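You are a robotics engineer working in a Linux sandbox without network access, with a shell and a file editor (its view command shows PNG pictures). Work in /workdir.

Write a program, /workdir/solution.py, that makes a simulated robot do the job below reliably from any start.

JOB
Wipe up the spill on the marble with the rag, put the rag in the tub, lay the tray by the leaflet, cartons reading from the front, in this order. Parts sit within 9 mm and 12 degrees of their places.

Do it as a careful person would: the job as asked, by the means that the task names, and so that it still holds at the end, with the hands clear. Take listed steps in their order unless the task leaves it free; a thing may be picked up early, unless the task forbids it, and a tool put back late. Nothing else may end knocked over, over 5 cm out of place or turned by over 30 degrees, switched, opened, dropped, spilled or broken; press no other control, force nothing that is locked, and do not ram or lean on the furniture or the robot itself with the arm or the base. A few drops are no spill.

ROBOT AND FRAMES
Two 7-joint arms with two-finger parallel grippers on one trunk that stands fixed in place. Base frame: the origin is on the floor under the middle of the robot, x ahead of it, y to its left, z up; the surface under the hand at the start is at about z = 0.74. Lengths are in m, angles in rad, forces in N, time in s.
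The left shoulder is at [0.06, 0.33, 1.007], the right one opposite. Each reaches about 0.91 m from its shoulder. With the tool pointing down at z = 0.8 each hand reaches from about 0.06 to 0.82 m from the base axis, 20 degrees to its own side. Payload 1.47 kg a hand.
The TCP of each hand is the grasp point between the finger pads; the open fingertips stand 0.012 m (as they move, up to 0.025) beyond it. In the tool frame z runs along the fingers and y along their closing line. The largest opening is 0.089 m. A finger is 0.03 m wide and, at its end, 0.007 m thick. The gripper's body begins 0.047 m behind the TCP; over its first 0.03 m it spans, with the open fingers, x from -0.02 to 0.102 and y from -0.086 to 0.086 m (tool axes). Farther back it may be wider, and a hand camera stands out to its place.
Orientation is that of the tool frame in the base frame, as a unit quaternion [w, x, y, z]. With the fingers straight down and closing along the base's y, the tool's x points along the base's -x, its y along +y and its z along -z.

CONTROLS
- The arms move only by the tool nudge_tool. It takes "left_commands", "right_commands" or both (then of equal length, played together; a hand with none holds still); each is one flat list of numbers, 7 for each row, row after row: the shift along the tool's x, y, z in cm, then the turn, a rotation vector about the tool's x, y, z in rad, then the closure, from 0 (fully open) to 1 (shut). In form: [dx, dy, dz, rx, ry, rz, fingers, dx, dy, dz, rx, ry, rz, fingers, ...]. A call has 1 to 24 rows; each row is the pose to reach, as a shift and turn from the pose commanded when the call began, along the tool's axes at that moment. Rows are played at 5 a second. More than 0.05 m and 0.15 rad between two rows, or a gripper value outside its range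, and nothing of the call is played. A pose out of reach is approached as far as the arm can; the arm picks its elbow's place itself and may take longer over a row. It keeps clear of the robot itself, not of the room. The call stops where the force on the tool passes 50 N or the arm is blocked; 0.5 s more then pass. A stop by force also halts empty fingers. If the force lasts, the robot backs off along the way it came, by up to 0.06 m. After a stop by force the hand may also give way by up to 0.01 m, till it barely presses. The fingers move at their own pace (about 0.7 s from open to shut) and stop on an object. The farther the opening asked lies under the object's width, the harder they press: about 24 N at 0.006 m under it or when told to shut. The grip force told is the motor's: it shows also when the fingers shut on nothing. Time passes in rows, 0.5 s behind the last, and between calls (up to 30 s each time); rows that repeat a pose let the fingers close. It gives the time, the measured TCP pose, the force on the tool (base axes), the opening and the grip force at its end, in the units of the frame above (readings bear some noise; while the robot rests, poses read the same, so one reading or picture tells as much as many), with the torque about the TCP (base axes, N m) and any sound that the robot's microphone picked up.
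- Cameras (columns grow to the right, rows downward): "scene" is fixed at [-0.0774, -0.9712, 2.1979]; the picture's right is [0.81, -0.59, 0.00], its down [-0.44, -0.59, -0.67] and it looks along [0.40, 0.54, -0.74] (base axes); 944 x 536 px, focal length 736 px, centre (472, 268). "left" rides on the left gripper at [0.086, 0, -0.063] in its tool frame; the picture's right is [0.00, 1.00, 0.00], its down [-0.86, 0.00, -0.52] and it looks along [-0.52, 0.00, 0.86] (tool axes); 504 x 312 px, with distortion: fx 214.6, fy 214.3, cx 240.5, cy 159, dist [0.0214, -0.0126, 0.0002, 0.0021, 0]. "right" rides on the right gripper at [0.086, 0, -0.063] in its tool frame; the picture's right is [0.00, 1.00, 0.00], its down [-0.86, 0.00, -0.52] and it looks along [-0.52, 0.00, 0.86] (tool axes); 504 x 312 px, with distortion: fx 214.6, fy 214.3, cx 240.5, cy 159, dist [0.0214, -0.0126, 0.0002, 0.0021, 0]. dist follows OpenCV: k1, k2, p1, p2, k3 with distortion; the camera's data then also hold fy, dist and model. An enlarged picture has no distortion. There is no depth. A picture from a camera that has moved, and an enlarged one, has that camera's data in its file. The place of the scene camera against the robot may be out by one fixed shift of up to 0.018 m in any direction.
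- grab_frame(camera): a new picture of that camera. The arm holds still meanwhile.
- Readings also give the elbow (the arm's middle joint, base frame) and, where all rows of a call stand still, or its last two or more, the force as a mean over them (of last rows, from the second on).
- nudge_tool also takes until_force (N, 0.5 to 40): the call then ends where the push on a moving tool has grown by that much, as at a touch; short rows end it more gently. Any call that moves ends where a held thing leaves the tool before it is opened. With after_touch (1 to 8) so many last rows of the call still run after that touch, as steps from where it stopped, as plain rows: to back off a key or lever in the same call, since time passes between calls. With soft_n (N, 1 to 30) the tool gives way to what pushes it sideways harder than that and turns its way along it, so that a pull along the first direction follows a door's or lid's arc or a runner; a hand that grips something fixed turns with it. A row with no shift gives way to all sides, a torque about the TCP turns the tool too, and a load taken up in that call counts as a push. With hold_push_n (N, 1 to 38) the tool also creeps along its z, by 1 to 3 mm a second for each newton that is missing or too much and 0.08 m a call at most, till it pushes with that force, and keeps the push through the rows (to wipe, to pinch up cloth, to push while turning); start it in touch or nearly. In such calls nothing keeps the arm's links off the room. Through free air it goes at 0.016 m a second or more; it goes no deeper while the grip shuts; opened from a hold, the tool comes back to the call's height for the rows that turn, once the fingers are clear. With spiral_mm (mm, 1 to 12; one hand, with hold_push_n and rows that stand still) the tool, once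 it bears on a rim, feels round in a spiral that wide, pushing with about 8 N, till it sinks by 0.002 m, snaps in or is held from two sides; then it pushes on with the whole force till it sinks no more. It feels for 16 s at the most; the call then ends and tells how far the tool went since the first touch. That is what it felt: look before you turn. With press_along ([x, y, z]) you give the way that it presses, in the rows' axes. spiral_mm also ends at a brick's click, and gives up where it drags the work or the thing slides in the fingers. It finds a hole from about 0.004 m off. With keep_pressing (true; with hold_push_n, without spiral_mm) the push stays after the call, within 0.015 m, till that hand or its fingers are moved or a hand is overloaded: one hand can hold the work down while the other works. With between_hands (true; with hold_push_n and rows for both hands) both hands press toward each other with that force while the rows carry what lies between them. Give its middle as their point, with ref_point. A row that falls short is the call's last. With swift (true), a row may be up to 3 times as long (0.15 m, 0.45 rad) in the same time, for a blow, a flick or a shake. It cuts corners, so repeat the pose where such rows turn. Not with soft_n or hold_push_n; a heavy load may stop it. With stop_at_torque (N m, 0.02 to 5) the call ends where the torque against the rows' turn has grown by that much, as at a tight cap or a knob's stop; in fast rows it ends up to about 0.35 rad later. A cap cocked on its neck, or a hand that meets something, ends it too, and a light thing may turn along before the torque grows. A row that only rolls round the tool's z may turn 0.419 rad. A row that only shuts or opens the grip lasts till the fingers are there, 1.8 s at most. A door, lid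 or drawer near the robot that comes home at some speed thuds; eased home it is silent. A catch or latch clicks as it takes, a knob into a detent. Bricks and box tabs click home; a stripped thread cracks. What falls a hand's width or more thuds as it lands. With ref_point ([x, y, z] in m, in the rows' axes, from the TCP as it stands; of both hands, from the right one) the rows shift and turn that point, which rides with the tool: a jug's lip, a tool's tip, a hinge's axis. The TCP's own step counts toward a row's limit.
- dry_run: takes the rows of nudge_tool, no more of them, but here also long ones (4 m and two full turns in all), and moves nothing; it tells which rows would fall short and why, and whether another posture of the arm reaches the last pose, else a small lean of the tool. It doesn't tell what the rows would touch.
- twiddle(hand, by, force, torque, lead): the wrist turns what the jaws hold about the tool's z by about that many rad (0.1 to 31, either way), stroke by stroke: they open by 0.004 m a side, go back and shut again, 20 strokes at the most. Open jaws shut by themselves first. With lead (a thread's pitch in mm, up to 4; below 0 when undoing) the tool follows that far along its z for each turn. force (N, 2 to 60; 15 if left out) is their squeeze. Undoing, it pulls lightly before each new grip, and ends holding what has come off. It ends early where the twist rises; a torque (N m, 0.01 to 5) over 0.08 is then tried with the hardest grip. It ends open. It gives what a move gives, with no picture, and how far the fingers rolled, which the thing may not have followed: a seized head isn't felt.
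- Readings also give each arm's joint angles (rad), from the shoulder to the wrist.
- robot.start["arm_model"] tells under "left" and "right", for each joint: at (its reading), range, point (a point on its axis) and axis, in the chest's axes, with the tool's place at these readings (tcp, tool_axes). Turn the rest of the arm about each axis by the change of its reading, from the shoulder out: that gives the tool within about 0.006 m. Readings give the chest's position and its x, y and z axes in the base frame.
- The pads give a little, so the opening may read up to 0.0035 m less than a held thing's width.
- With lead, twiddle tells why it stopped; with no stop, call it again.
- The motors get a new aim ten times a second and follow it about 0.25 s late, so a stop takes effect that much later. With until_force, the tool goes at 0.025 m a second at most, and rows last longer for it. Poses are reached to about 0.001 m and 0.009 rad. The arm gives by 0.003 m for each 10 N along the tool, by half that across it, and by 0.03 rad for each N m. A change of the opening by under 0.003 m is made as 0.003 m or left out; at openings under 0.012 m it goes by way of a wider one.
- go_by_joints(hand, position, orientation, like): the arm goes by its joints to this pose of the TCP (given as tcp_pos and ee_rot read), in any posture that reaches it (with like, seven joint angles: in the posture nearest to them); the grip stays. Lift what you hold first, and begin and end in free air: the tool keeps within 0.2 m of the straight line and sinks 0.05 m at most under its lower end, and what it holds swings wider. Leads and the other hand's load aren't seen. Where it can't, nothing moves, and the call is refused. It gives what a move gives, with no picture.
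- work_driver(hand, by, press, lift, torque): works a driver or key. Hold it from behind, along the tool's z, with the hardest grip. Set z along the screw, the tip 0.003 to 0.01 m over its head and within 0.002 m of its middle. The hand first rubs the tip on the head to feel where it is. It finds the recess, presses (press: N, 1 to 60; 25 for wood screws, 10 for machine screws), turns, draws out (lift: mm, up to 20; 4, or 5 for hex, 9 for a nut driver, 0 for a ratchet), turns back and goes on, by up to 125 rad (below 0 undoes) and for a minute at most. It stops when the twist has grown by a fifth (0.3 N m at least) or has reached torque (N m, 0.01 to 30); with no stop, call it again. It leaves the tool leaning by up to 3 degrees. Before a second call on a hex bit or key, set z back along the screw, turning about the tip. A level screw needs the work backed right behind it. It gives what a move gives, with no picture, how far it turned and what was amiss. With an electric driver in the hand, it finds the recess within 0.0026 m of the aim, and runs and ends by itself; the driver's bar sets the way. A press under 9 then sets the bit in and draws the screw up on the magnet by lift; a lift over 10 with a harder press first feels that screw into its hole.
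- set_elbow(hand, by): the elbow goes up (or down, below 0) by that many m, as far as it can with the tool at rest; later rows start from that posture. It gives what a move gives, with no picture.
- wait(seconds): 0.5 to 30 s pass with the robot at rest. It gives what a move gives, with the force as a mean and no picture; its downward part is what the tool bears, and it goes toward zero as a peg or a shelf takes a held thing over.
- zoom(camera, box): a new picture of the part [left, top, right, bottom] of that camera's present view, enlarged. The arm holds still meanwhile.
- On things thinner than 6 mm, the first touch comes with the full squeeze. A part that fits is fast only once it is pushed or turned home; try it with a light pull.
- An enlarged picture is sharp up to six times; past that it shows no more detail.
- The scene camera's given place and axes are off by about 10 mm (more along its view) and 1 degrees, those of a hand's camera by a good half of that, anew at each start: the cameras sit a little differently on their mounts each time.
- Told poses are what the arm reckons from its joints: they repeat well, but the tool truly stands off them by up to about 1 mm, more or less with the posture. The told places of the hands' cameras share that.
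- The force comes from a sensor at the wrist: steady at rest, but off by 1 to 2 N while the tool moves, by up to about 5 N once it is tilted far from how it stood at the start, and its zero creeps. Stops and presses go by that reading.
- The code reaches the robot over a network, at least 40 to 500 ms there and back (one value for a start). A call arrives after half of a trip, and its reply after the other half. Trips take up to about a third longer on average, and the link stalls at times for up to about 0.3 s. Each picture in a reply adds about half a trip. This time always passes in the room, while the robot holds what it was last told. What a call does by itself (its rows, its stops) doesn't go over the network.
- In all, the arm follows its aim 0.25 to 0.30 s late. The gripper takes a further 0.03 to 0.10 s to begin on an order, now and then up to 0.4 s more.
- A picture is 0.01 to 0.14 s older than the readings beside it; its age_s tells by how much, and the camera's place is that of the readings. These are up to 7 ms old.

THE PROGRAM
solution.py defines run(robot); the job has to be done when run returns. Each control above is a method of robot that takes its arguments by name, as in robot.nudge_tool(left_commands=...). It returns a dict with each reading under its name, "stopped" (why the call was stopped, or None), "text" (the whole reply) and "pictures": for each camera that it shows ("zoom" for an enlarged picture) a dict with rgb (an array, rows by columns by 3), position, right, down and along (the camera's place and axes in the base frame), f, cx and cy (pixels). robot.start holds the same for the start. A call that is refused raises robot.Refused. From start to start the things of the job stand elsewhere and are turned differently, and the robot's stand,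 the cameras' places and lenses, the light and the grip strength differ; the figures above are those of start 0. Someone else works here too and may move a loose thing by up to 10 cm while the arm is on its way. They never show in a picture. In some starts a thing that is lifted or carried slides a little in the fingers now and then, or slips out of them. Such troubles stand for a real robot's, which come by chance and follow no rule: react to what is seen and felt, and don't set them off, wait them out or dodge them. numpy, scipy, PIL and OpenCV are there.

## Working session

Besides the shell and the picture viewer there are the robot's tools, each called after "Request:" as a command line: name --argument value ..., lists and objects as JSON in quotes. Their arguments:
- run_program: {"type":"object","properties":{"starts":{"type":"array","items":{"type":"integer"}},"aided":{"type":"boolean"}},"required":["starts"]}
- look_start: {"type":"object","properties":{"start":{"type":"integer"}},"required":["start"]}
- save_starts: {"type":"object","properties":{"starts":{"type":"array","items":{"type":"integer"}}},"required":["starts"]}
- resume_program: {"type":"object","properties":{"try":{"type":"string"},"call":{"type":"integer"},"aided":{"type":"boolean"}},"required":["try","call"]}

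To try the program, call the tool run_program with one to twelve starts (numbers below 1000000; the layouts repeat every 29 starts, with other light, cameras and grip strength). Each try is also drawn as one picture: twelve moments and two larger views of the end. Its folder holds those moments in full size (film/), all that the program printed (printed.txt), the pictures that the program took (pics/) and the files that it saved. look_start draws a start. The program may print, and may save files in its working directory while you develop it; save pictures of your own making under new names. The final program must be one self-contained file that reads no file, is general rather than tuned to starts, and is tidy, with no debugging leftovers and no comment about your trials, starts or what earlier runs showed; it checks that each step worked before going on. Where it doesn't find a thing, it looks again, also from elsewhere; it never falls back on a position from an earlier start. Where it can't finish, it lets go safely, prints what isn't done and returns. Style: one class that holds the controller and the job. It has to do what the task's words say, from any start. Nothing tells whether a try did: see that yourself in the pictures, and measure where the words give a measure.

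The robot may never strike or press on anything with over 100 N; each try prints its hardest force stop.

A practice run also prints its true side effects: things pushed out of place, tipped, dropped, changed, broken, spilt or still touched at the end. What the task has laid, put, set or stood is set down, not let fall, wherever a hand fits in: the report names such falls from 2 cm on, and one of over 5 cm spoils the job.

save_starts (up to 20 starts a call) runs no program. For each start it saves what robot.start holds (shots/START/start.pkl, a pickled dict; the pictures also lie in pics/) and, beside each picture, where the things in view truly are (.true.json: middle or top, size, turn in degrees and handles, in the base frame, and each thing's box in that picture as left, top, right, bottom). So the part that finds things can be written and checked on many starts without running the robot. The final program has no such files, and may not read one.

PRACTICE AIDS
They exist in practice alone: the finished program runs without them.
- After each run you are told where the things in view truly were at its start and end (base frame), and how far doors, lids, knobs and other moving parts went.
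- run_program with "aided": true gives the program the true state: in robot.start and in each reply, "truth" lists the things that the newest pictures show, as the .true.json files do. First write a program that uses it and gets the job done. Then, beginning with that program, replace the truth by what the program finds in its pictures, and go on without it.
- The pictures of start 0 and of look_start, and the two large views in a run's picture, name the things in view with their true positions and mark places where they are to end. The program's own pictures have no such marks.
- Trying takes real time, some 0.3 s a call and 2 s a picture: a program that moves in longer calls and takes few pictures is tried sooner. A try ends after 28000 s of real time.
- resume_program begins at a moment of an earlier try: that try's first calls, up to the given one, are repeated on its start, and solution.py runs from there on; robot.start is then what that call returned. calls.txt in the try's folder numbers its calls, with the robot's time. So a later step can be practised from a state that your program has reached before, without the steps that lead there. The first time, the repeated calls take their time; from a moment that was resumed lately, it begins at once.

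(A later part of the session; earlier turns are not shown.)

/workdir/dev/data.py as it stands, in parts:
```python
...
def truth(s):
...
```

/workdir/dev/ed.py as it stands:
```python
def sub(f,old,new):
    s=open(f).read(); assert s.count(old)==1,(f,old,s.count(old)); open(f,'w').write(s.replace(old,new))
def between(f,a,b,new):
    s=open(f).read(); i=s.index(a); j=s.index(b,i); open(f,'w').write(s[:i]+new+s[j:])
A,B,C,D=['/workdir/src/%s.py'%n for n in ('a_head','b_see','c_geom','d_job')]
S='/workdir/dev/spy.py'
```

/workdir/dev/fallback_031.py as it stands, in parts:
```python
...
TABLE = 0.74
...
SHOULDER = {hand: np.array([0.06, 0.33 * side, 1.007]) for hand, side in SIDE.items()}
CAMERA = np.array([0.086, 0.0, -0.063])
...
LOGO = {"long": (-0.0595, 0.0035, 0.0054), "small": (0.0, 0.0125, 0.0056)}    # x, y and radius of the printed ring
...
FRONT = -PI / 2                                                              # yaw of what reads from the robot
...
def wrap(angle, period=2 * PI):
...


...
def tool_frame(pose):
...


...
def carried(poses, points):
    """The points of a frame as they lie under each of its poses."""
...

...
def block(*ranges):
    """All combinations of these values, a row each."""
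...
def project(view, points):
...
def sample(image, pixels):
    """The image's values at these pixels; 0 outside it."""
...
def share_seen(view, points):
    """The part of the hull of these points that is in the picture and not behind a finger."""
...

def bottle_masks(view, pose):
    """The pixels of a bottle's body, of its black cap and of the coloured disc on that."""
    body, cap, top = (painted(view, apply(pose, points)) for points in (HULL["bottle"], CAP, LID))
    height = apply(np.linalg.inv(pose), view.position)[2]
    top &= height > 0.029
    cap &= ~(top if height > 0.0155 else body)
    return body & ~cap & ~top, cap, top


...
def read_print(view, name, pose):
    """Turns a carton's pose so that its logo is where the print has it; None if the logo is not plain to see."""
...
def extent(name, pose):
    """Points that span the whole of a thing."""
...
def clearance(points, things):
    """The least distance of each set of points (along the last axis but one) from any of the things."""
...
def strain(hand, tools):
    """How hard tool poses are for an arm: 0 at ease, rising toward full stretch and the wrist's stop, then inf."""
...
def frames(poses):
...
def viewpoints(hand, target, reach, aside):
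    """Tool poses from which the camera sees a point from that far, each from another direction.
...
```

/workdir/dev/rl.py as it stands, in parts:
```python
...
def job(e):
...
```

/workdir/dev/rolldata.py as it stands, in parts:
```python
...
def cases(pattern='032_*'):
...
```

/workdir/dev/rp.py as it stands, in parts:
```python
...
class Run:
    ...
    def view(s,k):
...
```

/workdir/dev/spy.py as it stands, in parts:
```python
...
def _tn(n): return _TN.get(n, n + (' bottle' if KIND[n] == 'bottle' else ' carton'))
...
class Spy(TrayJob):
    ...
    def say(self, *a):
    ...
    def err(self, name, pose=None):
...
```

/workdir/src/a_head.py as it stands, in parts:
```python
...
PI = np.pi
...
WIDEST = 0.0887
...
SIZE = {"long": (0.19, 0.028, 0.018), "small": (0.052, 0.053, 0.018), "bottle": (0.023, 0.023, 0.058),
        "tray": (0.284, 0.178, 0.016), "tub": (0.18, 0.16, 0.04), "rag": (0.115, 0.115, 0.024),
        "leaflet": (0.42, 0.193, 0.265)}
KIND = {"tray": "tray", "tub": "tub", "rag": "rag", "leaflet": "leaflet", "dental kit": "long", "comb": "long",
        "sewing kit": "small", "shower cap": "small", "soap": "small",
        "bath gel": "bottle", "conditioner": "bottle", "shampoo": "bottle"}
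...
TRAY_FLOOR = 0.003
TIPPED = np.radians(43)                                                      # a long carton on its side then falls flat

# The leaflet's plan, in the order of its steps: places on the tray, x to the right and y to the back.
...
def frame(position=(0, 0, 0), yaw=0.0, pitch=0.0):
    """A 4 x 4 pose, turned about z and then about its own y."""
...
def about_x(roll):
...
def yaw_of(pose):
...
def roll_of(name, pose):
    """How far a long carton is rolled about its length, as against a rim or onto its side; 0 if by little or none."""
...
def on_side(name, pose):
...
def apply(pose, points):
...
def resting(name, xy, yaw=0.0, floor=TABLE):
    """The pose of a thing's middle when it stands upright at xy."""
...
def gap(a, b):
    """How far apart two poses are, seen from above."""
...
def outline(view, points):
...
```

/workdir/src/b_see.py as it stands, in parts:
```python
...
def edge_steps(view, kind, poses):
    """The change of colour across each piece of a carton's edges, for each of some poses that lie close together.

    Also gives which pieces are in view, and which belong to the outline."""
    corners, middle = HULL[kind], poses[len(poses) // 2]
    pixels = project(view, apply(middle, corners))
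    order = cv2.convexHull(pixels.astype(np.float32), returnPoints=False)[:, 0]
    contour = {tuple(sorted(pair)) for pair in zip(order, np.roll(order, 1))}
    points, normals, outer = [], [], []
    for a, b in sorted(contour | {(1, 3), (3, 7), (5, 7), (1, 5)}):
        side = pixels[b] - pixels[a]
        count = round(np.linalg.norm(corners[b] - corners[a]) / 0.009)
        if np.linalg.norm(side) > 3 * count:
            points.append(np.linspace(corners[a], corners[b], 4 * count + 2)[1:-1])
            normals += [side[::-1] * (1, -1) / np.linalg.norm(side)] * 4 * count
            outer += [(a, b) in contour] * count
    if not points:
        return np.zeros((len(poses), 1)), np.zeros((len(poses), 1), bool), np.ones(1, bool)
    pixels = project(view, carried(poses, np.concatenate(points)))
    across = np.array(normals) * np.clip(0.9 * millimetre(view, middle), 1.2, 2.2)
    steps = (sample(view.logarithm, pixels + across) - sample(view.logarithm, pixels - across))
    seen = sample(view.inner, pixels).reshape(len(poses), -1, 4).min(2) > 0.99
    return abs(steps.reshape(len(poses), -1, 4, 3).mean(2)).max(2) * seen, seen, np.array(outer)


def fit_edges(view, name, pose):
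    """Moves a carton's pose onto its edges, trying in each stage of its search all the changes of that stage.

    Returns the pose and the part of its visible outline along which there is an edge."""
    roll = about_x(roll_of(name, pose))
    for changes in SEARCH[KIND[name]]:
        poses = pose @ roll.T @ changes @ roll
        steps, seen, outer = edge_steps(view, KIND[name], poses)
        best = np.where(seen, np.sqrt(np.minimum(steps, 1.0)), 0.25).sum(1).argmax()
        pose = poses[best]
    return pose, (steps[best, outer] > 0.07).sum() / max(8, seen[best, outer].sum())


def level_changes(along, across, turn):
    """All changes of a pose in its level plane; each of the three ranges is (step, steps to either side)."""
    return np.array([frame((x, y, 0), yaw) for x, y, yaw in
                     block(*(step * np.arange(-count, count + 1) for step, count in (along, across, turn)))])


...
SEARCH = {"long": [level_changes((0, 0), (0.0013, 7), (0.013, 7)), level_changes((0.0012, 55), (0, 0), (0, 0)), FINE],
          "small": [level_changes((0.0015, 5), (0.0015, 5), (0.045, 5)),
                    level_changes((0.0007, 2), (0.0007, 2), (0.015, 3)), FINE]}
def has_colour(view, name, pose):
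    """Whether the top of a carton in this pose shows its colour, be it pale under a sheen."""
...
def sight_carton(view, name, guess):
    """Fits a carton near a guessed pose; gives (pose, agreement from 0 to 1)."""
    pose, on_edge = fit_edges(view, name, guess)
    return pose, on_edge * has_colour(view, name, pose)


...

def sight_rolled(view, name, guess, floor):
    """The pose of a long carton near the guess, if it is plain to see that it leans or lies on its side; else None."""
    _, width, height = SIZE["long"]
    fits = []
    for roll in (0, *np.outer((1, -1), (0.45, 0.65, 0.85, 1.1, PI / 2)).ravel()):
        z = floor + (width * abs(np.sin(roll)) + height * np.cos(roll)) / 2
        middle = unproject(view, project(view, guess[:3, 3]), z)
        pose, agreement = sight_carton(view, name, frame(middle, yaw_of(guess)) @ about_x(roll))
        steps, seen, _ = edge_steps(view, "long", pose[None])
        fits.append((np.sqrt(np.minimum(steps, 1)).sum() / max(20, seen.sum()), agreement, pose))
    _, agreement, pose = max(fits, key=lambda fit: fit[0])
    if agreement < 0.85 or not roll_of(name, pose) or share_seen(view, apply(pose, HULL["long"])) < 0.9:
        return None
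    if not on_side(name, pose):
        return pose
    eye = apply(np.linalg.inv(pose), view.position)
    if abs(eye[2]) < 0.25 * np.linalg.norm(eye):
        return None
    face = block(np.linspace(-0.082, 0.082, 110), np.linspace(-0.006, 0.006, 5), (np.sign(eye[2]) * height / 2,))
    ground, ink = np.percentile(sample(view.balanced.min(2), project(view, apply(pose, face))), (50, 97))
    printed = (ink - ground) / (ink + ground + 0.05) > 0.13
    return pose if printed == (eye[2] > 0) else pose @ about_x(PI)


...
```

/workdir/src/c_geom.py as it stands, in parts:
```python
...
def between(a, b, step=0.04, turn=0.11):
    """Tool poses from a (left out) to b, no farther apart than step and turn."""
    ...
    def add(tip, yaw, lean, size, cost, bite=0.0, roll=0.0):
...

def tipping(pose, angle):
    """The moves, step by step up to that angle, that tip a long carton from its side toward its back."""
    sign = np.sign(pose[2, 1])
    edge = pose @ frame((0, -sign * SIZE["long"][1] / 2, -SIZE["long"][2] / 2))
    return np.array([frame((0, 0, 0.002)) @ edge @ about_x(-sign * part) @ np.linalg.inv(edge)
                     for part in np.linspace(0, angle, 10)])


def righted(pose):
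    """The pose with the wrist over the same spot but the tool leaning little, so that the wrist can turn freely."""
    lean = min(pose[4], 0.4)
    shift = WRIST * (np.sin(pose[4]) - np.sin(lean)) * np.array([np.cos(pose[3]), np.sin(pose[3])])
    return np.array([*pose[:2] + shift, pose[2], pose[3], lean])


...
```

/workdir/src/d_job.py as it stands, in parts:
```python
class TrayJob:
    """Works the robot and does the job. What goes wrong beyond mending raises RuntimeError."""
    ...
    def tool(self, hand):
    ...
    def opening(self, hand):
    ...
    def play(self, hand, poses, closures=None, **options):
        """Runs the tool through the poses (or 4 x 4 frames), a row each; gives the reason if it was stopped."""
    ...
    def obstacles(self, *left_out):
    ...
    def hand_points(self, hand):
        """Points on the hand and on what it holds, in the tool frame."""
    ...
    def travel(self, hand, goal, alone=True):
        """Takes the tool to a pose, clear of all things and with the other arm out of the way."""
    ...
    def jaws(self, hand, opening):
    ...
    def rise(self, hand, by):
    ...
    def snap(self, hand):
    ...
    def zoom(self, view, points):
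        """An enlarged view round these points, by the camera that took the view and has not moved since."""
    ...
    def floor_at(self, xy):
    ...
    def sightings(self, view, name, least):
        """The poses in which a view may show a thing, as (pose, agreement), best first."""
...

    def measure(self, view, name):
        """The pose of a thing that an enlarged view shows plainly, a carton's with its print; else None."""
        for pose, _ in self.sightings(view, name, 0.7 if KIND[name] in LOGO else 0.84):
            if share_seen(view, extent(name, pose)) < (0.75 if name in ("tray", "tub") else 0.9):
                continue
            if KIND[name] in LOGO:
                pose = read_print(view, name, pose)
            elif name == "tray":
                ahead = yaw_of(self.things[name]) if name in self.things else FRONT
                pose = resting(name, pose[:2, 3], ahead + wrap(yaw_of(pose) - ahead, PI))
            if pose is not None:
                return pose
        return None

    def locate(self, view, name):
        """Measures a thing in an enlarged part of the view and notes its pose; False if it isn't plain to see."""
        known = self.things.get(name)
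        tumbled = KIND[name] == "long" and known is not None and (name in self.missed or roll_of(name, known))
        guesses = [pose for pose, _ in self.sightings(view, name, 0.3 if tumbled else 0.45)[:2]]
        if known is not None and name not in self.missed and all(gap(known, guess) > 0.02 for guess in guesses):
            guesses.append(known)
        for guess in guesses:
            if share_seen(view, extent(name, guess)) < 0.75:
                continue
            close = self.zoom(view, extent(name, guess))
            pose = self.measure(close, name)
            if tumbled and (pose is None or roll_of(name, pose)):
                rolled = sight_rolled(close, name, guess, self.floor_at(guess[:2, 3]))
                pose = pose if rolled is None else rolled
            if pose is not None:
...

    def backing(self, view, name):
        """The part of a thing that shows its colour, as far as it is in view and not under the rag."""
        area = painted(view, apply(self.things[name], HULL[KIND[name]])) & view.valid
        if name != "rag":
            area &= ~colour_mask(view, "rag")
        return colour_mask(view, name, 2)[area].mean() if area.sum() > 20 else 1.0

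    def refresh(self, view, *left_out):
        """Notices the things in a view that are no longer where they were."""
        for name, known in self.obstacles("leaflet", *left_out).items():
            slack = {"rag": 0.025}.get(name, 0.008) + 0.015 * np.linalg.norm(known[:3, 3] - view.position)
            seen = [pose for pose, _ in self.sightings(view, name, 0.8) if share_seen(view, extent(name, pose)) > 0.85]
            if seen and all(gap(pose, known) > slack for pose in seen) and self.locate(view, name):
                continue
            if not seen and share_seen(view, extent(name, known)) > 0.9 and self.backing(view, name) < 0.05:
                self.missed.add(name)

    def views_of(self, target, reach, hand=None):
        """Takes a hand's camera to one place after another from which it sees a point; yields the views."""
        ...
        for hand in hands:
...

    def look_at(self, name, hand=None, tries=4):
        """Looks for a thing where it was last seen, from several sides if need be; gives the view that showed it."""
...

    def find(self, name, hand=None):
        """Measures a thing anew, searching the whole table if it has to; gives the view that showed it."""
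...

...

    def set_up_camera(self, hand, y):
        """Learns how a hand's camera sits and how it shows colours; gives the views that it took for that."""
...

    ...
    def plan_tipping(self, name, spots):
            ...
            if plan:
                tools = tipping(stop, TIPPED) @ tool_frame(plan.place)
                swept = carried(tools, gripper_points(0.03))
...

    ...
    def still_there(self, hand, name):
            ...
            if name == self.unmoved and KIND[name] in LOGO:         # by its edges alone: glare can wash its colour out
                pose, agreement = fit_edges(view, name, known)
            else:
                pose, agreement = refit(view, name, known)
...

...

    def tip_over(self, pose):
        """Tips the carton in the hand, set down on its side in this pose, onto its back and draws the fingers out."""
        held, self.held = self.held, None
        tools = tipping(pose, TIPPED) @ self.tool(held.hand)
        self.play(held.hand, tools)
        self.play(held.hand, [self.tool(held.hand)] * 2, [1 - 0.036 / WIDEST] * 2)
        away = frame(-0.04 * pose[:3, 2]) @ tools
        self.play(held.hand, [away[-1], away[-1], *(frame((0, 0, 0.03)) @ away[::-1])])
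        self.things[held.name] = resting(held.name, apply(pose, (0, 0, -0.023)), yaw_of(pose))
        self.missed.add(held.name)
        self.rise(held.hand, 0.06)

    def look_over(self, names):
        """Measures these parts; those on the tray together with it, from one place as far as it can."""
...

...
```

```bash
cd /workdir && cat src/a_head.py src/b_see.py src/c_geom.py src/d_job.py > solution.py; cat >> solution.py <<'E'
def run(robot):
    j=TrayJob(robot); hand='left'; t=[t for t in robot.grab_frame(camera='scene')['truth'] if t.get('tilt')==90][0]
    def show(s): 
        u=[u for u in robot.grab_frame(camera='left')['truth'] if u['name']==t['name']][0]; print(s,u['centre'],u['tilt'],u['foot_top_z'],j.state['left_tcp_pos'],j.opening(hand),j.state['left_wrist_force'])
    T=j.tool(hand); yaw=np.radians(t['yaw']); j.closure[hand]=1-0.01/WIDEST
    pose=frame(t['centre'],yaw)@about_x(-PI/2)
    tools = tipping(pose, TIPPED) @ j.tool(hand)
    j.play(hand, tools); show('tipped')
    for o in (0.024,0.03,0.036):
        j.play(hand, [j.tool(hand)] * 2, [1 - o / WIDEST] * 2); show('open')
    for d in (0.005,0.01,0.015,0.02,0.03):
        j.play(hand,[frame(-d * pose[:3, 2]) @ tools[-1]]); show(d)
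E
```

```text
(no output)
```

Request:
resume_program --try "032_start16" --call 94 --aided true

```text
start 16: the program ran to its end; ended at 162 s after 19 calls; force stops 0; side effects: none; picture: runs/035_start16/film.png
truly, at the start (base frame, m): rag middle [0.558, -0.352, 0.751], its own corners [[0.521, -0.287, 0.743], [0.513, -0.304, 0.745], [0.494, -0.304, 0.743], [0.511, -0.291, 0.758]], 30% lying open; tub top [0.728, -0.4, 0.744], turned -90.0 degrees; guest tray middle [0.599, 0.049, 0.748], turned -106.0 degrees; dental kit carton middle [0.476, 0.365, 0.749], turned -82.0 degrees; comb carton middle [0.571, 0.384, 0.749], turned -110.0 degrees; soap carton middle [0.76, 0.331, 0.749], turned 179.0 degrees; shower cap carton middle [0.674, 0.263, 0.749], turned -88.0 degrees; sewing kit carton middle [0.669, 0.359, 0.749], turned -84.0 degrees; shampoo bottle middle [0.495, -0.176, 0.769], turned -155.0 degrees; conditioner bottle middle [0.756, -0.02, 0.769], turned 16.0 degrees; bath gel bottle middle [0.744, -0.27, 0.769], turned -112.0 degrees
truly, at the end (base frame, m): rag middle [0.558, -0.352, 0.751], its own corners [[0.521, -0.287, 0.743], [0.513, -0.304, 0.745], [0.494, -0.304, 0.743], [0.511, -0.291, 0.758]], 30% lying open; tub top [0.728, -0.4, 0.744], turned -90.0 degrees; guest tray middle [0.599, 0.049, 0.748], turned -106.0 degrees; dental kit carton middle [0.391, 0.116, 0.749], turned -19.0 degrees; comb carton middle [0.571, 0.384, 0.749], turned -110.0 degrees; soap carton middle [0.76, 0.331, 0.749], turned 179.0 degrees; shower cap carton middle [0.674, 0.263, 0.749], turned -88.0 degrees; sewing kit carton middle [0.669, 0.359, 0.749], turned -84.0 degrees; shampoo bottle middle [0.495, -0.176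, 0.769], turned -155.0 degrees; conditioner bottle middle [0.756, -0.02, 0.769], turned 16.0 degrees; bath gel bottle middle [0.744, -0.27, 0.769], turned -112.0 degrees
tipped [0.395, 0.128, 0.758] 133 [0.741, 0.775] [0.3899, 0.1094, 0.7789] 0.0177 [0.0, 0.2, -0.5]
open [0.394, 0.126, 0.756] 133 [0.74, 0.773] [0.3898, 0.1095, 0.7788] 0.0237 [0.0, -0.1, -0.5]
open [0.394, 0.124, 0.756] 139 [0.74, 0.772] [0.3898, 0.1095, 0.7788] 0.0297 [0.0, 0.1, -0.5]
open [0.393, 0.123, 0.755] 145 [0.74, 0.771] [0.3898, 0.1095, 0.7788] 0.0361 [0.1, 0.2, -0.3]
0.005 [0.392, 0.121, 0.755] 151 [0.74, 0.769] [0.3871, 0.106, 0.7788] 0.0361 [0.1, 0.6, 0.0]
0.01 [0.391, 0.116, 0.749] 180 [0.74, 0.758] [0.3868, 0.1002, 0.7792] 0.0361 [0.3, 0.5, 0.5]
0.015 [0.391, 0.116, 0.749] 180 [0.74, 0.758] [0.3837, 0.0958, 0.7796] 0.0357 [0.1, 0.4, 0.3]
0.02 [0.391, 0.116, 0.749] 180 [0.74, 0.758] [0.3832, 0.0909, 0.7797] 0.0361 [0.6, 0.6, 0.0]
0.03 [0.391, 0.116, 0.749] 180 [0.74, 0.758] [0.3794, 0.0817, 0.7782] 0.0357 [0.5, 0.6, 0.0]
```

```bash
cd /workdir && cat src/a_head.py src/b_see.py src/c_geom.py src/d_job.py > solution.py; cat >> solution.py <<'E'
def run(robot):
    j=TrayJob(robot); hand='left'; t=[t for t in robot.grab_frame(camera='scene')['truth'] if t.get('tilt')==90][0]
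    def show(s): 
        u=[u for u in robot.grab_frame(camera='left')['truth'] if u['name']==t['name']][0]; print(s,u['centre'],u['tilt'],u['foot_top_z'],j.state['left_tcp_pos'],j.opening(hand),j.state['left_wrist_force'])
    T=j.tool(hand); yaw=np.radians(t['yaw']); j.closure[hand]=1-0.01/WIDEST
    pose=frame(t['centre'],yaw)@about_x(-PI/2)
    tools = tipping(pose, TIPPED) @ j.tool(hand)
    j.play(hand, tools); show('tipped')
    for o in (0.036,):
        j.play(hand, [j.tool(hand)] * 2, [1 - o / WIDEST] * 2); show('open')
    for d in (0.04,):
        j.play(hand,[frame(-d * pose[:3, 2]) @ tools[-1]]*2); show(d)
E
```

```text
(no output)
```

Request:
resume_program --try "032_start16" --call 94 --aided true

```text
start 16: the program ran to its end; ended at 155 s after 7 calls; force stops 0; side effects: none; picture: runs/036_start16/film.png
truly, at the start (base frame, m): rag middle [0.558, -0.352, 0.751], its own corners [[0.521, -0.287, 0.743], [0.513, -0.304, 0.745], [0.494, -0.304, 0.743], [0.511, -0.291, 0.758]], 30% lying open; tub top [0.728, -0.4, 0.744], turned -90.0 degrees; guest tray middle [0.599, 0.049, 0.748], turned -106.0 degrees; dental kit carton middle [0.476, 0.365, 0.749], turned -82.0 degrees; comb carton middle [0.571, 0.384, 0.749], turned -110.0 degrees; soap carton middle [0.76, 0.331, 0.749], turned 179.0 degrees; shower cap carton middle [0.674, 0.263, 0.749], turned -88.0 degrees; sewing kit carton middle [0.669, 0.359, 0.749], turned -84.0 degrees; shampoo bottle middle [0.495, -0.176, 0.769], turned -155.0 degrees; conditioner bottle middle [0.756, -0.02, 0.769], turned 16.0 degrees; bath gel bottle middle [0.744, -0.27, 0.769], turned -112.0 degrees
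truly, at the end (base frame, m): rag middle [0.558, -0.352, 0.751], its own corners [[0.521, -0.287, 0.743], [0.513, -0.304, 0.745], [0.494, -0.304, 0.743], [0.511, -0.291, 0.758]], 30% lying open; tub top [0.728, -0.4, 0.744], turned -90.0 degrees; guest tray middle [0.599, 0.049, 0.748], turned -106.0 degrees; dental kit carton middle [0.398, 0.137, 0.754], turned -19.0 degrees; comb carton middle [0.571, 0.384, 0.749], turned -110.0 degrees; soap carton middle [0.76, 0.331, 0.749], turned 179.0 degrees; shower cap carton middle [0.674, 0.263, 0.749], turned -88.0 degrees; sewing kit carton middle [0.669, 0.359, 0.749], turned -84.0 degrees; shampoo bottle middle [0.495, -0.176, 0.769], turned -155.0 degrees; conditioner bottle middle [0.756, -0.02, 0.769], turned 16.0 degrees; bath gel bottle middle [0.744, -0.27, 0.769], turned -112.0 degrees
tipped [0.395, 0.128, 0.759] 133 [0.741, 0.776] [0.3893, 0.1092, 0.7792] 0.0177 [0.0, 0.3, -0.5]
open [0.398, 0.137, 0.754] 90 [0.74, 0.768] [0.3894, 0.1093, 0.7791] 0.0357 [0.3, 0.3, -0.4]
0.04 [0.398, 0.137, 0.754] 90 [0.74, 0.768] [0.3763, 0.0726, 0.7792] 0.0357 [0.5, 0.5, 0.2]
```

```bash
cd /workdir && python - <<'E'
import sys; sys.path.insert(0,'dev')
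from ed import *
between(D,'    def tip_over(self, pose):','    def look_over',
'''    def tip_over(self, pose):
        """Tips the carton in the hand, set down on its side in this pose, onto its back and draws the fingers out."""
        held, self.held = self.held, None
        tools, away = tipping(pose) @ self.tool(held.hand), -pose[:3, 2]
        self.play(held.hand, tools)
        self.play(held.hand, [self.tool(held.hand)] * 6, list(1 - np.linspace(0.02, 0.036, 6) / WIDEST))
        self.play(held.hand, [frame(by * away) @ tools[-1] for by in np.linspace(0, 0.024, 9)]
                  + list(frame(0.035 * away + (0, 0, 0.02)) @ tools[::-1]))
        self.things[held.name] = resting(held.name, pose[:3, 3] + 0.025 * away, yaw_of(pose))
        self.missed.add(held.name)
        self.rise(held.hand, 0.07)

''')
between(C,'def tipping(pose, angle):','def righted',
'''def tipping(pose):
    """The moves, step by step, that tip a long carton on its side so far toward its back that it will fall onto it."""
    sign = np.sign(pose[2, 1])
    edge = pose @ frame((0, -sign * SIZE["long"][1] / 2, -SIZE["long"][2] / 2))
    return np.array([edge @ about_x(-sign * angle) @ np.linalg.inv(edge) for angle in np.linspace(0, 0.75, 10)])


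''')
sub(D,'tipping(stop, TIPPED)','tipping(stop)')
sub(A,'TIPPED = np.radians(43)                                                      # a long carton on its side then falls flat\n','')
E
cat src/a_head.py src/b_see.py src/c_geom.py src/d_job.py > solution.py; cat >> solution.py <<'E'
def run(robot):
    j=TrayJob(robot); hand='left'; t=[t for t in robot.grab_frame(camera='scene')['truth'] if t.get('tilt')==90][0]
    T=j.tool(hand); yaw=np.radians(t['yaw']); j.closure[hand]=1-0.01/WIDEST
    pose=frame(t['centre'],yaw)@about_x(-PI/2)
    j.held=SimpleNamespace(hand=hand,name='comb',width=0.018,least=0.01)
    call=j.call
    def spy(c,**a):
        r=call(c,**a); u=[u for u in robot.grab_frame(camera='left')['truth'] if u['name']==t['name']]; print(u and (u[0]['centre'],u[0]['tilt']),r['left_opening'],r['left_wrist_force'],r['stopped']); return r
    j.call=spy
    j.tip_over(pose)
E
```

```text
(no output)
```

Request:
resume_program --try "032_start16" --call 94 --aided true

```text
start 16: the program ran to its end; ended at 161 s after 9 calls; force stops 0; side effects: none; picture: runs/037_start16/film.png
truly, at the start (base frame, m): rag middle [0.558, -0.352, 0.751], its own corners [[0.521, -0.287, 0.743], [0.513, -0.304, 0.745], [0.494, -0.304, 0.743], [0.511, -0.291, 0.758]], 30% lying open; tub top [0.728, -0.4, 0.744], turned -90.0 degrees; guest tray middle [0.599, 0.049, 0.748], turned -106.0 degrees; dental kit carton middle [0.476, 0.365, 0.749], turned -82.0 degrees; comb carton middle [0.571, 0.384, 0.749], turned -110.0 degrees; soap carton middle [0.76, 0.331, 0.749], turned 179.0 degrees; shower cap carton middle [0.674, 0.263, 0.749], turned -88.0 degrees; sewing kit carton middle [0.669, 0.359, 0.749], turned -84.0 degrees; shampoo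 bottle middle [0.495, -0.176, 0.769], turned -155.0 degrees; conditioner bottle middle [0.756, -0.02, 0.769], turned 16.0 degrees; bath gel bottle middle [0.744, -0.27, 0.769], turned -112.0 degrees
truly, at the end (base frame, m): rag middle [0.558, -0.352, 0.751], its own corners [[0.521, -0.287, 0.743], [0.513, -0.304, 0.745], [0.494, -0.304, 0.743], [0.511, -0.291, 0.758]], 30% lying open; tub top [0.728, -0.4, 0.744], turned -90.0 degrees; guest tray middle [0.599, 0.049, 0.748], turned -106.0 degrees; dental kit carton middle [0.391, 0.118, 0.749], turned -19.0 degrees; comb carton middle [0.571, 0.384, 0.749], turned -110.0 degrees; soap carton middle [0.76, 0.331, 0.749], turned 179.0 degrees; shower cap carton middle [0.674, 0.263, 0.749], turned -88.0 degrees; sewing kit carton middle [0.669, 0.359, 0.749], turned -84.0 degrees; shampoo bottle middle [0.495, -0.176, 0.769], turned -155.0 degrees; conditioner bottle middle [0.756, -0.02, 0.769], turned 16.0 degrees; bath gel bottle middle [0.744, -0.27, 0.769], turned -112.0 degrees
([0.395, 0.128, 0.757], 133) 0.0177 [-0.1, 0.0, 1.5] None
([0.393, 0.123, 0.755], 150) 0.0361 [0.2, 0.6, 0.0] None
([0.391, 0.118, 0.749], 180) 0.0361 [-0.1, -0.5, 0.3] None
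([0.391, 0.118, 0.749], 180) 0.0361 [0.2, -0.4, 0.0] None
```

Request:
resume_program --try "032_start4" --call 140 --aided true

```text
start 4: the program ran to its end; ended at 258 s after 9 calls; force stops 0; side effects: none; picture: runs/038_start4/film.png
truly, at the start (base frame, m): rag middle [0.558, -0.302, 0.751], its own corners [[0.521, -0.237, 0.743], [0.513, -0.254, 0.745], [0.494, -0.254, 0.743], [0.511, -0.241, 0.758]], 30% lying open; tub top [0.728, -0.35, 0.744], turned -90.0 degrees; guest tray middle [0.612, 0.095, 0.748], turned -86.0 degrees; dental kit carton middle [0.403, 0.386, 0.749], turned -54.0 degrees; comb carton middle [0.527, 0.386, 0.749], turned -77.0 degrees; soap carton middle [0.7, 0.536, 0.749], turned -30.0 degrees; shower cap carton middle [0.618, 0.334, 0.749], turned 43.0 degrees; sewing kit carton middle [0.684, 0.443, 0.749], turned -93.0 degrees; shampoo bottle middle [0.659, -0.111, 0.769], turned 172.0 degrees; conditioner bottle middle [0.744, 0.084, 0.769], turned 124.0 degrees; bath gel bottle middle [0.749, -0.114, 0.769], turned -141.0 degrees
truly, at the end (base frame, m): rag middle [0.558, -0.302, 0.751], its own corners [[0.521, -0.237, 0.743], [0.513, -0.254, 0.745], [0.494, -0.254, 0.743], [0.511, -0.241, 0.758]], 30% lying open; tub top [0.728, -0.35, 0.744], turned -90.0 degrees; guest tray middle [0.613, 0.093, 0.748], turned -87.0 degrees; dental kit carton middle [0.607, 0.07, 0.752], turned -86.0 degrees; comb carton middle [0.403, 0.036, 0.749], turned 7.0 degrees; soap carton middle [0.7, 0.536, 0.749], turned -30.0 degrees; shower cap carton middle [0.618, 0.334, 0.749], turned 43.0 degrees; sewing kit carton middle [0.684, 0.443, 0.749], turned -93.0 degrees; shampoo bottle middle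 [0.659, -0.111, 0.769], turned 172.0 degrees; conditioner bottle middle [0.744, 0.084, 0.769], turned 124.0 degrees; bath gel bottle middle [0.749, -0.114, 0.769], turned -141.0 degrees
([0.402, 0.048, 0.756], 133) 0.0175 [-0.8, 0.3, 0.7] None
([0.403, 0.043, 0.755], 151) 0.0357 [-0.2, 0.3, -0.2] None
([0.403, 0.036, 0.749], 180) 0.0357 [0.0, 0.2, -0.1] None
([0.403, 0.036, 0.749], 180) 0.0357 [-0.5, -0.1, -0.2] None
```

```bash
cd /workdir && python - <<'E'
import sys; sys.path.insert(0,'dev')
from ed import *
sub(B,'''    points, normals, outer = [], [], []
    for a, b in sorted(contour | {(1, 3), (3, 7), (5, 7), (1, 5)}):
''','''    top = int(apply(np.linalg.inv(middle), view.position)[2] > 0)
    points, normals, outer = [], [], []
    for a, b in sorted(contour | {(a + top, b + top) for a, b in ((0, 2), (2, 6), (4, 6), (0, 4))}):
''')
between(B,'def fit_edges(view, name, pose):','def level_changes',
'''def fit_edges(views, name, pose):
    """Moves a carton's pose onto its edges, trying in each stage of its search all the changes of that stage.

    Returns the pose and the steps in colour along its visible outline."""
    roll = about_x(roll_of(name, pose))
    for changes in SEARCH[KIND[name]]:
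        poses = pose @ roll.T @ changes @ roll
        steps, seen, outer = (np.concatenate(part, -1) for part in zip(*(edge_steps(v, KIND[name], poses) for v in views)))
        best = np.where(seen, np.sqrt(np.minimum(steps, 1.0)), 0.25).sum(1).argmax()
        pose = poses[best]
    return pose, steps[best, outer & seen[best]]


def on_edges(steps):
    return (steps > 0.07).sum() / max(8, len(steps))


''')
sub(B,'''    pose, on_edge = fit_edges(view, name, guess)
    return pose, on_edge * has_colour(view, name, pose)''','''    pose, steps = fit_edges([view], name, guess)
    return pose, on_edges(steps) * has_colour(view, name, pose)''')
E
./mk.sh final; cat > tmp/s2.py <<'E'
from rolldata import *
import time
G={}
for d,n,e,name,t in cases():
    if 'look_at' in e['where'] and 'zoom' not in e['file']: G.setdefault((d,name,t['tilt'],t['yaw'],t['centre'][0]),[]).append((n,e,t))
for k,L in G.items():
    print(k,[n for n,_,_ in L])
    V=[job(e) for _,e,_ in L]; t=L[0][2]; name=k[1]
    c=np.array(t['centre']); ya=np.radians(t['yaw']); nrm=np.array([-np.sin(ya),np.cos(ya),0])
    print('   angles',[round(np.degrees(np.arctan2((v.position-c)@nrm,v.position[2]-c[2]))) for _,v in V])
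    S_=[j.sightings(v,name,0.0)[:1] for j,v in V]
    print('   guesses',[(round(s[0][1],2),round(1000*(s[0][0][:3,3]-c)@nrm),round(1000*gap(s[0][0],frame(c)))) if s else None for s in S_])
E
PYTHONPATH=dev:$PYTHONPATH python tmp/s2.py
```

```text
  259 src/a_head.py   364 src/b_see.py   259 src/c_geom.py   933 src/d_job.py  1815 total ('032_start16', 'dental kit', 90, -108.0, 0.494) [65, 69, 72, 75, 80]
   angles [23, 7, 21, 14, 22]
   guesses [(np.float64(0.88), 19, 19), (np.float64(0.73), 7, 8), (np.float64(0.82), 19, 19), (np.float64(0.74), 7, 10), (np.float64(0.85), 1, 2)]
('032_start16', 'dental kit', 90, -19.0, 0.4) [100]
   angles [19]
   guesses [(np.float64(0.92), 0, 0)]
('032_start16', 'dental kit', 90, -19.0, 0.401) [119]
   angles [19]
   guesses [(np.float64(0.92), 0, 0)]
('032_start16', 'dental kit', 90, -108.0, 0.54) [157]
   angles [13]
   guesses [(np.float64(0.96), 1, 2)]
('032_start16', 'dental kit', 90, -110.0, 0.553) [170, 175, 178, 183, 187, 190]
   angles [10, 0, 13, 10, 3, 16]
   guesses [(np.float64(0.96), 3, 3), (np.float64(0.92), 4, 5), (np.float64(0.9), 2, 2), (np.float64(1.0), 3, 4), (np.float64(0.98), 4, 4), (np.float64(0.98), 3, 3)]
('032_start16', 'dental kit', 90, -107.0, 0.544) [204, 208, 211, 214, 217]
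   angles [12, 5, 19, 11, 24]
   guesses [(np.float64(1.0), 2, 3), (np.float64(0.98), 3, 5), (np.float64(0.83), 2, 2), (np.float64(1.0), 2, 2), (np.float64(1.0), -6, 6)]
('032_start16', 'dental kit', 90, -63.0, 0.397) [236]
   angles [16]
   guesses [(np.float64(0.92), 0, 5)]
('032_start2', 'comb', 90, -88.0, 0.542) [105, 116]
   angles [14, 15]
   guesses [(np.float64(0.98), -10, 10), (np.float64(0.98), -9, 10)]
('032_start23', 'dental kit', 90, -88.0, 0.509) [61, 72]
   angles [14, 15]
   guesses [(np.float64(0.85), -8, 8), (np.float64(1.0), 2, 2)]
('032_start3', 'comb', 90, -83.0, 0.539) [83, 94]
   angles [13, 13]
   guesses [(np.float64(1.0), -10, 10), (np.float64(1.02), -10, 10)]
('032_start4', 'comb', 31, -86.0, 0.541) [84, 90]
   angles [16, 16]
   guesses [(np.float64(1.02), 3, 3), (np.float64(0.98), 3, 3)]
('032_start4', 'comb', 90, -82.0, 0.555) [118, 123, 127]
   angles [13, 9, 26]
   guesses [(np.float64(0.92), -7, 8), (np.float64(0.94), -4, 5), (np.float64(0.98), -9, 9)]
('032_start4', 'comb', 90, 8.0, 0.401) [146, 149, 153]
   angles [1, 7, -18]
   guesses [(np.float64(0.54), 4, 29), (np.float64(0.52), -4, 29), (np.float64(0.7), 0, 4)]
('032_start7', 'dental kit', 90, -89.0, 0.703) [64]
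   angles [-16]
   guesses [(np.float64(1.0), -4, 4)]
('032_start7', 'dental kit', 90, -90.0, 0.748) [76, 82, 85]
   angles [-23, 4, -23]
   guesses [(np.float64(0.67), -1, 3), (np.float64(0.94), 5, 6), (np.float64(1.0), 1, 1)]
('032_start7', 'dental kit', 90, -86.0, 0.648) [122, 129, 132, 135, 138]
   angles [-7, 8, -19, 24, 10]
   guesses [(np.float64(1.0), 7, 7), (np.float64(0.56), 3, 4), (np.float64(0.66), 0, 2), (np.float64(0.96), 20, 21), (np.float64(0.68), 3, 3)]
```

```bash
cd /workdir && sed -n 52,78p runs/032_start4/spy.txt | cut -c1-170; grep -n -A6 DRAG runs/032_start{2,3,16,23,7}/spy.txt | cut -c1-190 | head -50
```

```text
[84 151s r148]   locate left tray at [0.611 0.095] err [-0.5 -0.1] 0.1 tilt 0
[85 151s r150]   locate left dental kit at [0.605 0.072] err [-0.1  1.4] 0.4 tilt 0
[86 151s r151]   locate left comb at [0.544 0.107] err [3.1 1.3] 0.5 tilt 31
[86 151s r151] pick comb left [ 0.543  0.122  0.774  1.649 -0.   ] -> [ 0.557  0.084  0.774  1.643 -0.   ] cost 4.8
[88 157s r156] NEAR notthere comb
[88 157s r156]   picked False 0.0889 [0.967, 0.365, -0.611, 1.953, 0.269, 0.906, -1.279]
[88 157s r156]  find tray 
[90 161s r161]   locate left tray at [0.612 0.095] err [-0.4 -0.3] 0.1 tilt 0
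[91 161s r163]   locate left comb at [0.544 0.107] err [3.2 0.8] 0.5 tilt 31
[91 161s r163] pick comb left [ 0.544  0.107  0.774  1.649 -0.   ] -> [ 0.558  0.069  0.774  1.642 -0.   ] cost 5.0
[97 173s r172]   touch 5.9 above aim z 0.7804 [-0.7, 0.2, 0.7]
[98 175s r174]   picked False 0.0347 [0.977, 0.382, -0.604, 1.913, 0.264, 0.929, -1.246]
[98 175s r174]  find tray 
[101 180s r180]   locate left tray at [0.612 0.095] err [-0.3 -0. ] 0.2 tilt 0
[102 180s r181]   locate left comb at [0.545 0.108] err [-0.1  0.6] 0.0 tilt 0
[102 180s r181] pick comb left [0.543 0.129 0.777 1.641 0.25 ] -> [0.557 0.09  0.777 1.644 0.25 ] cost 4.5
[108 192s r190]   touch 3.8 above aim z 0.7812 [-0.7, -0.1, 0.3]
[109 193s r191]   picked True 0.0276 [0.827, 0.473, -0.515, 2.077, 0.773, 0.679, -1.752]
[111 196s r195] ROLLDROP comb -0.0227 -0.009
[113 199s r197]   release comb [0.577 0.139 0.844 1.726 0.253]
[115 202s r200]  find tray 
[119 207s r207]   locate left comb NO
[119 207s r207]   locate left tray at [0.613 0.094] err [0.1 0.7] 0.8 tilt 0
[120 207s r209]   locate left dental kit at [0.607 0.071] err [-0.2  0.9] 0.1 tilt 0
[121 207s r210]   locate left comb NO
[121 207s r210]  find comb missed
[124 212s r215]   locate left comb NO
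runs/032_start2/spy.txt:66:[107 170s r182] DRAG comb ('left', array([ 0.531,  0.094,  0.8  ,  3.142, -0.   ]), array([ 0.015, -0.   , -0.003,  0.   ,  0.   ]))
runs/032_start2/spy.txt-67-[113 184s r193]  find tray 
runs/032_start2/spy.txt-68-[116 188s r198]   locate left tray at [0.6  0.08] err [ 1.2 -0.8] -0.1 tilt 0
runs/032_start2/spy.txt-69-[117 188s r200]   locate left comb at [0.534 0.094] err [-8.2 -1.3] -2.4 tilt 90 LYING PROPPED z 0.759/0.757 tilt 49
runs/032_start2/spy.txt-70-[117 188s r200] ROLLED -49
--
runs/032_start3/spy.txt:53:[85 136s r142] DRAG comb ('left', array([ 0.528,  0.09 ,  0.8  ,  3.142, -0.   ]), array([ 0.015,  0.002, -0.003,  0.   ,  0.   ]))
runs/032_start3/spy.txt-54-[91 150s r153]  find tray 
runs/032_start3/spy.txt-55-[94 154s r157]   locate left tray at [0.597 0.092] err [ 0.1 -1.2] -0.1 tilt 0
runs/032_start3/spy.txt-56-[95 154s r159]   locate left comb at [0.53  0.091] err [-8.6 -1.9] -0.5 tilt 90 LYING PROPPED z 0.759/0.757 tilt 49
runs/032_start3/spy.txt-57-[95 154s r159] ROLLED -49
--
runs/032_start16/spy.txt:51:[76 117s r122] DRAG dental kit ('left', array([ 0.502,  0.088,  0.796,  3.142, -0.   ]), array([-0.014,  0.005, -0.003,  0.   ,  0.   ]))
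runs/032_start16/spy.txt-52-[78 122s r127] NEAR notthere dental
runs/032_start16/spy.txt-53-[78 122s r127]  find tray 
runs/032_start16/spy.txt-54-[81 124s r133]   locate left tray at [0.597 0.048] err [-1.6 -0.5] 0.2 tilt 0
runs/032_start16/spy.txt-55-[82 124s r135]   locate left dental kit at [0.493 0.091] err [-0.9 -0.4] 179.5 tilt 90 LYING PROPPED z 0.754/0.754 tilt 90
runs/032_start16/spy.txt-56-[82 124s r135] ROLLED -90
runs/032_start16/spy.txt-57-[82 124s r135] pick dental kit left [ 0.493  0.091  0.782  1.249 -0.   ] -> [ 0.4    0.14   0.782  2.82  -0.   ] cost 0.9
--
runs/032_start16/spy.txt:87:[160 266s r269] DRAG dental kit ('left', array([ 0.548,  0.044,  0.799,  3.142, -0.   ]), array([ 0.014, -0.005, -0.003,  0.   ,  0.   ]))
runs/032_start16/spy.txt-88-[165 278s r278]   touch 2.3 above aim z 0.7950 [0.2, -0.5, 0.8]
runs/032_start16/spy.txt-89-[167 282s r281]  find tray 
runs/032_start16/spy.txt-90-[171 286s r286]   locate left dental kit NO
runs/032_start16/spy.txt-91-[172 286s r288]   locate left tray at [0.597 0.049] err [-1.7 -0.3] 0.2 tilt 0
runs/032_start16/spy.txt-92-[173 286s r290]   locate left dental kit NO
runs/032_start16/spy.txt-93-[173 286s r290]  find dental kit 
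--
runs/032_start16/spy.txt:97:[179 296s r301] DRAG dental kit ('left', array([ 0.561,  0.038,  0.799,  3.142, -0.   ]), array([-0.014,  0.005, -0.003,  0.   ,  0.   ]))
runs/032_start16/spy.txt-98-[181 300s r304] NEAR notthere dental
runs/032_start16/spy.txt-99-[181 300s r304]  find tray 
runs/032_start16/spy.txt-100-[184 302s r309]   locate left tray at [0.597 0.049] err [-1.7 -0.2] 0.2 tilt 0
runs/032_start16/spy.txt-101-[185 302s r311]   locate left dental kit NO
runs/032_start16/spy.txt-102-[185 302s r311]  find dental kit 
runs/032_start16/spy.txt-103-[188 307s r317]   locate left dental kit NO
--
runs/032_start23/spy.txt:48:[63 107s r118] DRAG dental kit ('left', array([ 0.501,  0.121,  0.8  ,  3.142, -0.   ]), array([ 0.015,  0.001, -0.003,  0.   ,  0.   ]))
runs/032_start23/spy.txt-49-[69 122s r129]  find tray 
runs/032_start23/spy.txt-50-[72 126s r133]   locate left tray at [0.57  0.121] err [-0.3 -0.3] 0.5 tilt 0
runs/032_start23/spy.txt-51-[73 126s r136]   locate left dental kit at [0.504 0.12 ] err [-4.8  0.4] -179.7 tilt 90 LYING PROPPED z 0.759/0.757 tilt 49
runs/032_start23/spy.txt-52-[73 126s r136] ROLLED 49
--
runs/032_start7/spy.txt:48:[67 115s r127] DRAG dental kit ('left', array([ 0.693,  0.124,  0.796,  3.142, -0.   ]), array([ 0.015,  0.   , -0.003,  0.   ,  0.   ]))
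runs/032_start7/spy.txt-49-[73 130s r136]  find tray 
runs/032_start7/spy.txt-50-[76 134s r141]   locate left tray at [0.595 0.086] err [-0.6 -0.6] 0.7 tilt 0
runs/032_start7/spy.txt-51-[77 134s r143]   locate left dental kit at [0.748 0.079] err [0.5 1.1] -179.0 tilt 90 PROPPED z 0.754/0.754 tilt 26
runs/032_start7/spy.txt-52-[77 134s r143] ROLLED -26
runs/032_start7/spy.txt-53-[77 134s r144] pick dental kit left [0.737 0.1   0.777 1.588 0.25 ] -> [ 0.415 -0.065  0.774  0.785  0.25 ] cost 5.3
runs/032_start7/spy.txt-54-[80 142s r149] NEAR notthere dental
```

```bash
cd /workdir && python - <<'E'
import sys; sys.path.insert(0,'dev')
from ed import *
between(B,'def sight_rolled(','def bottle_masks',
'''def inked(views, pose):
    """How plainly the face that is a long carton's top in this pose shows print; 1 is in doubt, as when it is unseen."""
    face = apply(pose, block(np.linspace(-0.082, 0.082, 110), np.linspace(-0.002, 0.008, 5), (SIZE["long"][2] / 2,)))
    contrasts = []
    for view in views:
        sight = view.position - pose[:3, 3]
        if sight @ pose[:3, 2] > 0.25 * np.linalg.norm(sight):
            ground, ink = np.percentile(sample(view.balanced.min(2), project(view, face)), (50, 97))
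            contrasts.append((ink - ground) / (ink + ground + 0.05) / 0.13)
    return max(contrasts, default=1.0)


def sight_rolled(views, name, guesses, floor):
    """The pose of a long carton near one of the guesses, if the views show it leaning or on its side; else None."""
    _, width, height = SIZE["long"]
    fits = []
    for guess, roll in itertools.product(guesses, (0, *np.outer((1, -1), (0.45, 0.65, 0.85, 1.1, PI / 2)).ravel())):
        z = floor + (width * abs(np.sin(roll)) + height * np.cos(roll)) / 2
        fits.append(fit_edges(views, name, frame((*guess[:2, 3], z), yaw_of(guess)) @ about_x(roll)))
    pose, steps = max(fits, key=lambda fit: np.sqrt(np.minimum(fit[1], 1)).sum() / max(100, len(fit[1])))
    if on_edges(steps) < 0.75 or not roll_of(name, pose):
        return None
    return max(pose, pose @ about_x(PI), key=lambda way: inked(views, way)) if on_side(name, pose) else pose


''')
between(D,'    def measure(self, view, name):','    def backing(',
'''    def measure(self, view, name):
        """The pose of a thing that an enlarged view shows plainly, a carton's with its print; else None."""
        for pose, _ in self.sightings(view, name, 0.7 if KIND[name] in LOGO else 0.84):
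            if share_seen(view, extent(name, pose)) < (0.75 if name in ("tray", "tub") else 0.9):
                continue
            if KIND[name] in LOGO:
                pose = read_print(view, name, pose)
            elif name == "tray":
                ahead = yaw_of(self.things[name]) if name in self.things else FRONT
                pose = resting(name, pose[:2, 3], ahead + wrap(yaw_of(pose) - ahead, PI))
            if pose is not None:
                return pose
        return None

    def locate(self, view, name):
        """Measures a thing in an enlarged part of the view and notes its pose; False if it isn't plain to see."""
        known, guesses = self.things.get(name), [pose for pose, _ in self.sightings(view, name, 0.45)[:2]]
        if known is not None and name not in self.missed and all(gap(known, guess) > 0.02 for guess in guesses):
            guesses.append(known)
        for guess in guesses:
            if share_seen(view, extent(name, guess)) >= 0.75:
                pose = self.measure(self.zoom(view, extent(name, guess)), name)
                if pose is not None:
                    self.things[name] = pose
                    self.missed.discard(name)
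                    return True
        return False

''')
between(D,'    def views_of(','    def look_at(',
'''    def views_of(self, target, reach, hand=None, toward=None):
        """Takes a hand's camera to one place after another from which it sees a point; yields the views.

        With toward, the places that lie farthest in that direction come first."""
        hands = [self.held.hand] if self.held else [hand] if hand else sorted(
            SIDE, key=lambda h: np.linalg.norm(target - SHOULDER[h]) + 0.15 * (h in self.parked))
        places = [(hand, pose) for hand in hands for pose in viewpoints(hand, target, reach, 0.6 if self.held else 0.0)]
        if toward is not None:
            places.sort(key=lambda place: 0.03 * (place[0] in self.parked) - apply(tool_frame(place[1]), CAMERA) @ toward)
        for hand, pose in places:
            tools = frames([pose])
            points = carried(tools, self.hand_points(hand))
            if (np.isfinite(strain(hand, tools)[0]) and points[..., 2].min() > TABLE + 0.075
                    and clearance(points, self.obstacles())[0] > 0.025):
                try:
                    self.travel(hand, pose)
                except RuntimeError:
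                    if self.held:
                        raise
                    continue
                if not self.held and self.opening(hand) < 0.08:
                    self.jaws(hand, WIDEST)
                yield self.snap(hand)

''')
between(D,'    def find(self, name, hand=None):','        self.missed.add(name)\n        for y, x',
'''    def examine(self, name):
        """Looks from above and from both sides whether a long carton is rolled; if so, gives a view that showed it."""
        views, guesses = [], []
        for direction in ((0, 0, 1), (0, 1, 0), (0, -1, 0)):
            pose = (guesses + [self.things[name]])[0]
            for view in itertools.islice(self.views_of(pose[:3, 3], 0.27, None, apply(frame(yaw=yaw_of(pose)), direction)), 1):
                seen = [pose for pose, _ in self.sightings(view, name, 0.3)[:1]]
                views.append(self.zoom(view, extent(name, (seen + [pose])[0])))
                guesses += seen
        pose = sight_rolled(views, name, guesses, self.floor_at(guesses[0][:2, 3])) if guesses else None
        if pose is None:
            return None
        self.things[name] = pose
        self.missed.discard(name)
        return views[-1]

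    def find(self, name, hand=None):
        """Measures a thing anew, searching the whole table if it has to; gives the view that showed it."""
        if name in self.things:
            view = self.look_at(name, hand) or KIND[name] == "long" and self.examine(name)
            if view:
                return view
''')
sub(D,'''                pose, agreement = fit_edges(view, name, known)
''','''                pose, steps = fit_edges([view], name, known)
                agreement = on_edges(steps)
''')
sub(S,'''    def set_up_camera(''','''    def examine(self, name):
        ok = super().examine(name); t = self.truth.get(_tn(name), {})
        self.say('  EXAMINE', name, '%.0f %s' % (np.degrees(roll_of(name, self.things[name])), self.err(name)) if ok else 'NO %s' % t)
        print('EX %s/%s' % (round(np.degrees(roll_of(name, self.things[name]))) if ok else None, t.get('tilt')), end=' '); return ok
    def set_up_camera(''')
E
diff <(sed -n '/def locate/,/def backing/p' dev/fallback_031.py) <(sed -n '/def measure/,/def backing/p' src/d_job.py); ./mk.sh roll 600
```

```text
0a1,14
>     def measure(self, view, name):
>         """The pose of a thing that an enlarged view shows plainly, a carton's with its print; else None."""
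>         for pose, _ in self.sightings(view, name, 0.7 if KIND[name] in LOGO else 0.84):
>             if share_seen(view, extent(name, pose)) < (0.75 if name in ("tray", "tub") else 0.9):
>                 continue
>             if KIND[name] in LOGO:
>                 pose = read_print(view, name, pose)
>             elif name == "tray":
>                 ahead = yaw_of(self.things[name]) if name in self.things else FRONT
>                 pose = resting(name, pose[:2, 3], ahead + wrap(yaw_of(pose) - ahead, PI))
>             if pose is not None:
>                 return pose
>         return None
> 
3,4c17
<         guesses = [pose for pose, _ in self.sightings(view, name, 0.45)[:2]]
<         known = self.things.get(name)
---
>         known, guesses = self.things.get(name), [pose for pose, _ in self.sightings(view, name, 0.45)[:2]]
8,18c21,22
<             if share_seen(view, extent(name, guess)) < 0.75:
<                 continue
<             close = self.zoom(view, extent(name, guess))
<             for pose, _ in self.sightings(close, name, 0.7 if KIND[name] in LOGO else 0.84):
<                 if share_seen(close, extent(name, pose)) < (0.75 if name in ("tray", "tub") else 0.9):
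<                     continue
<                 if KIND[name] in LOGO:
<                     pose = read_print(close, name, pose)
<                 elif name == "tray":
<                     ahead = FRONT if known is None else yaw_of(known)
<                     pose = resting(name, pose[:2, 3], ahead + wrap(yaw_of(pose) - ahead, PI))
---
>             if share_seen(view, extent(name, guess)) >= 0.75:
>                 pose = self.measure(self.zoom(view, extent(name, guess)), name)
  259 src/a_head.py   365 src/b_see.py   259 src/c_geom.py   948 src/d_job.py  1831 total 
```

```bash
cd /workdir && sed -i 's/np.linspace(-0.002, 0.008, 5)/np.linspace(-0.006, 0.006, 5)/' src/b_see.py && ./mk.sh roll 700
```

```text
  259 src/a_head.py   365 src/b_see.py   259 src/c_geom.py   948 src/d_job.py  1831 total 
```

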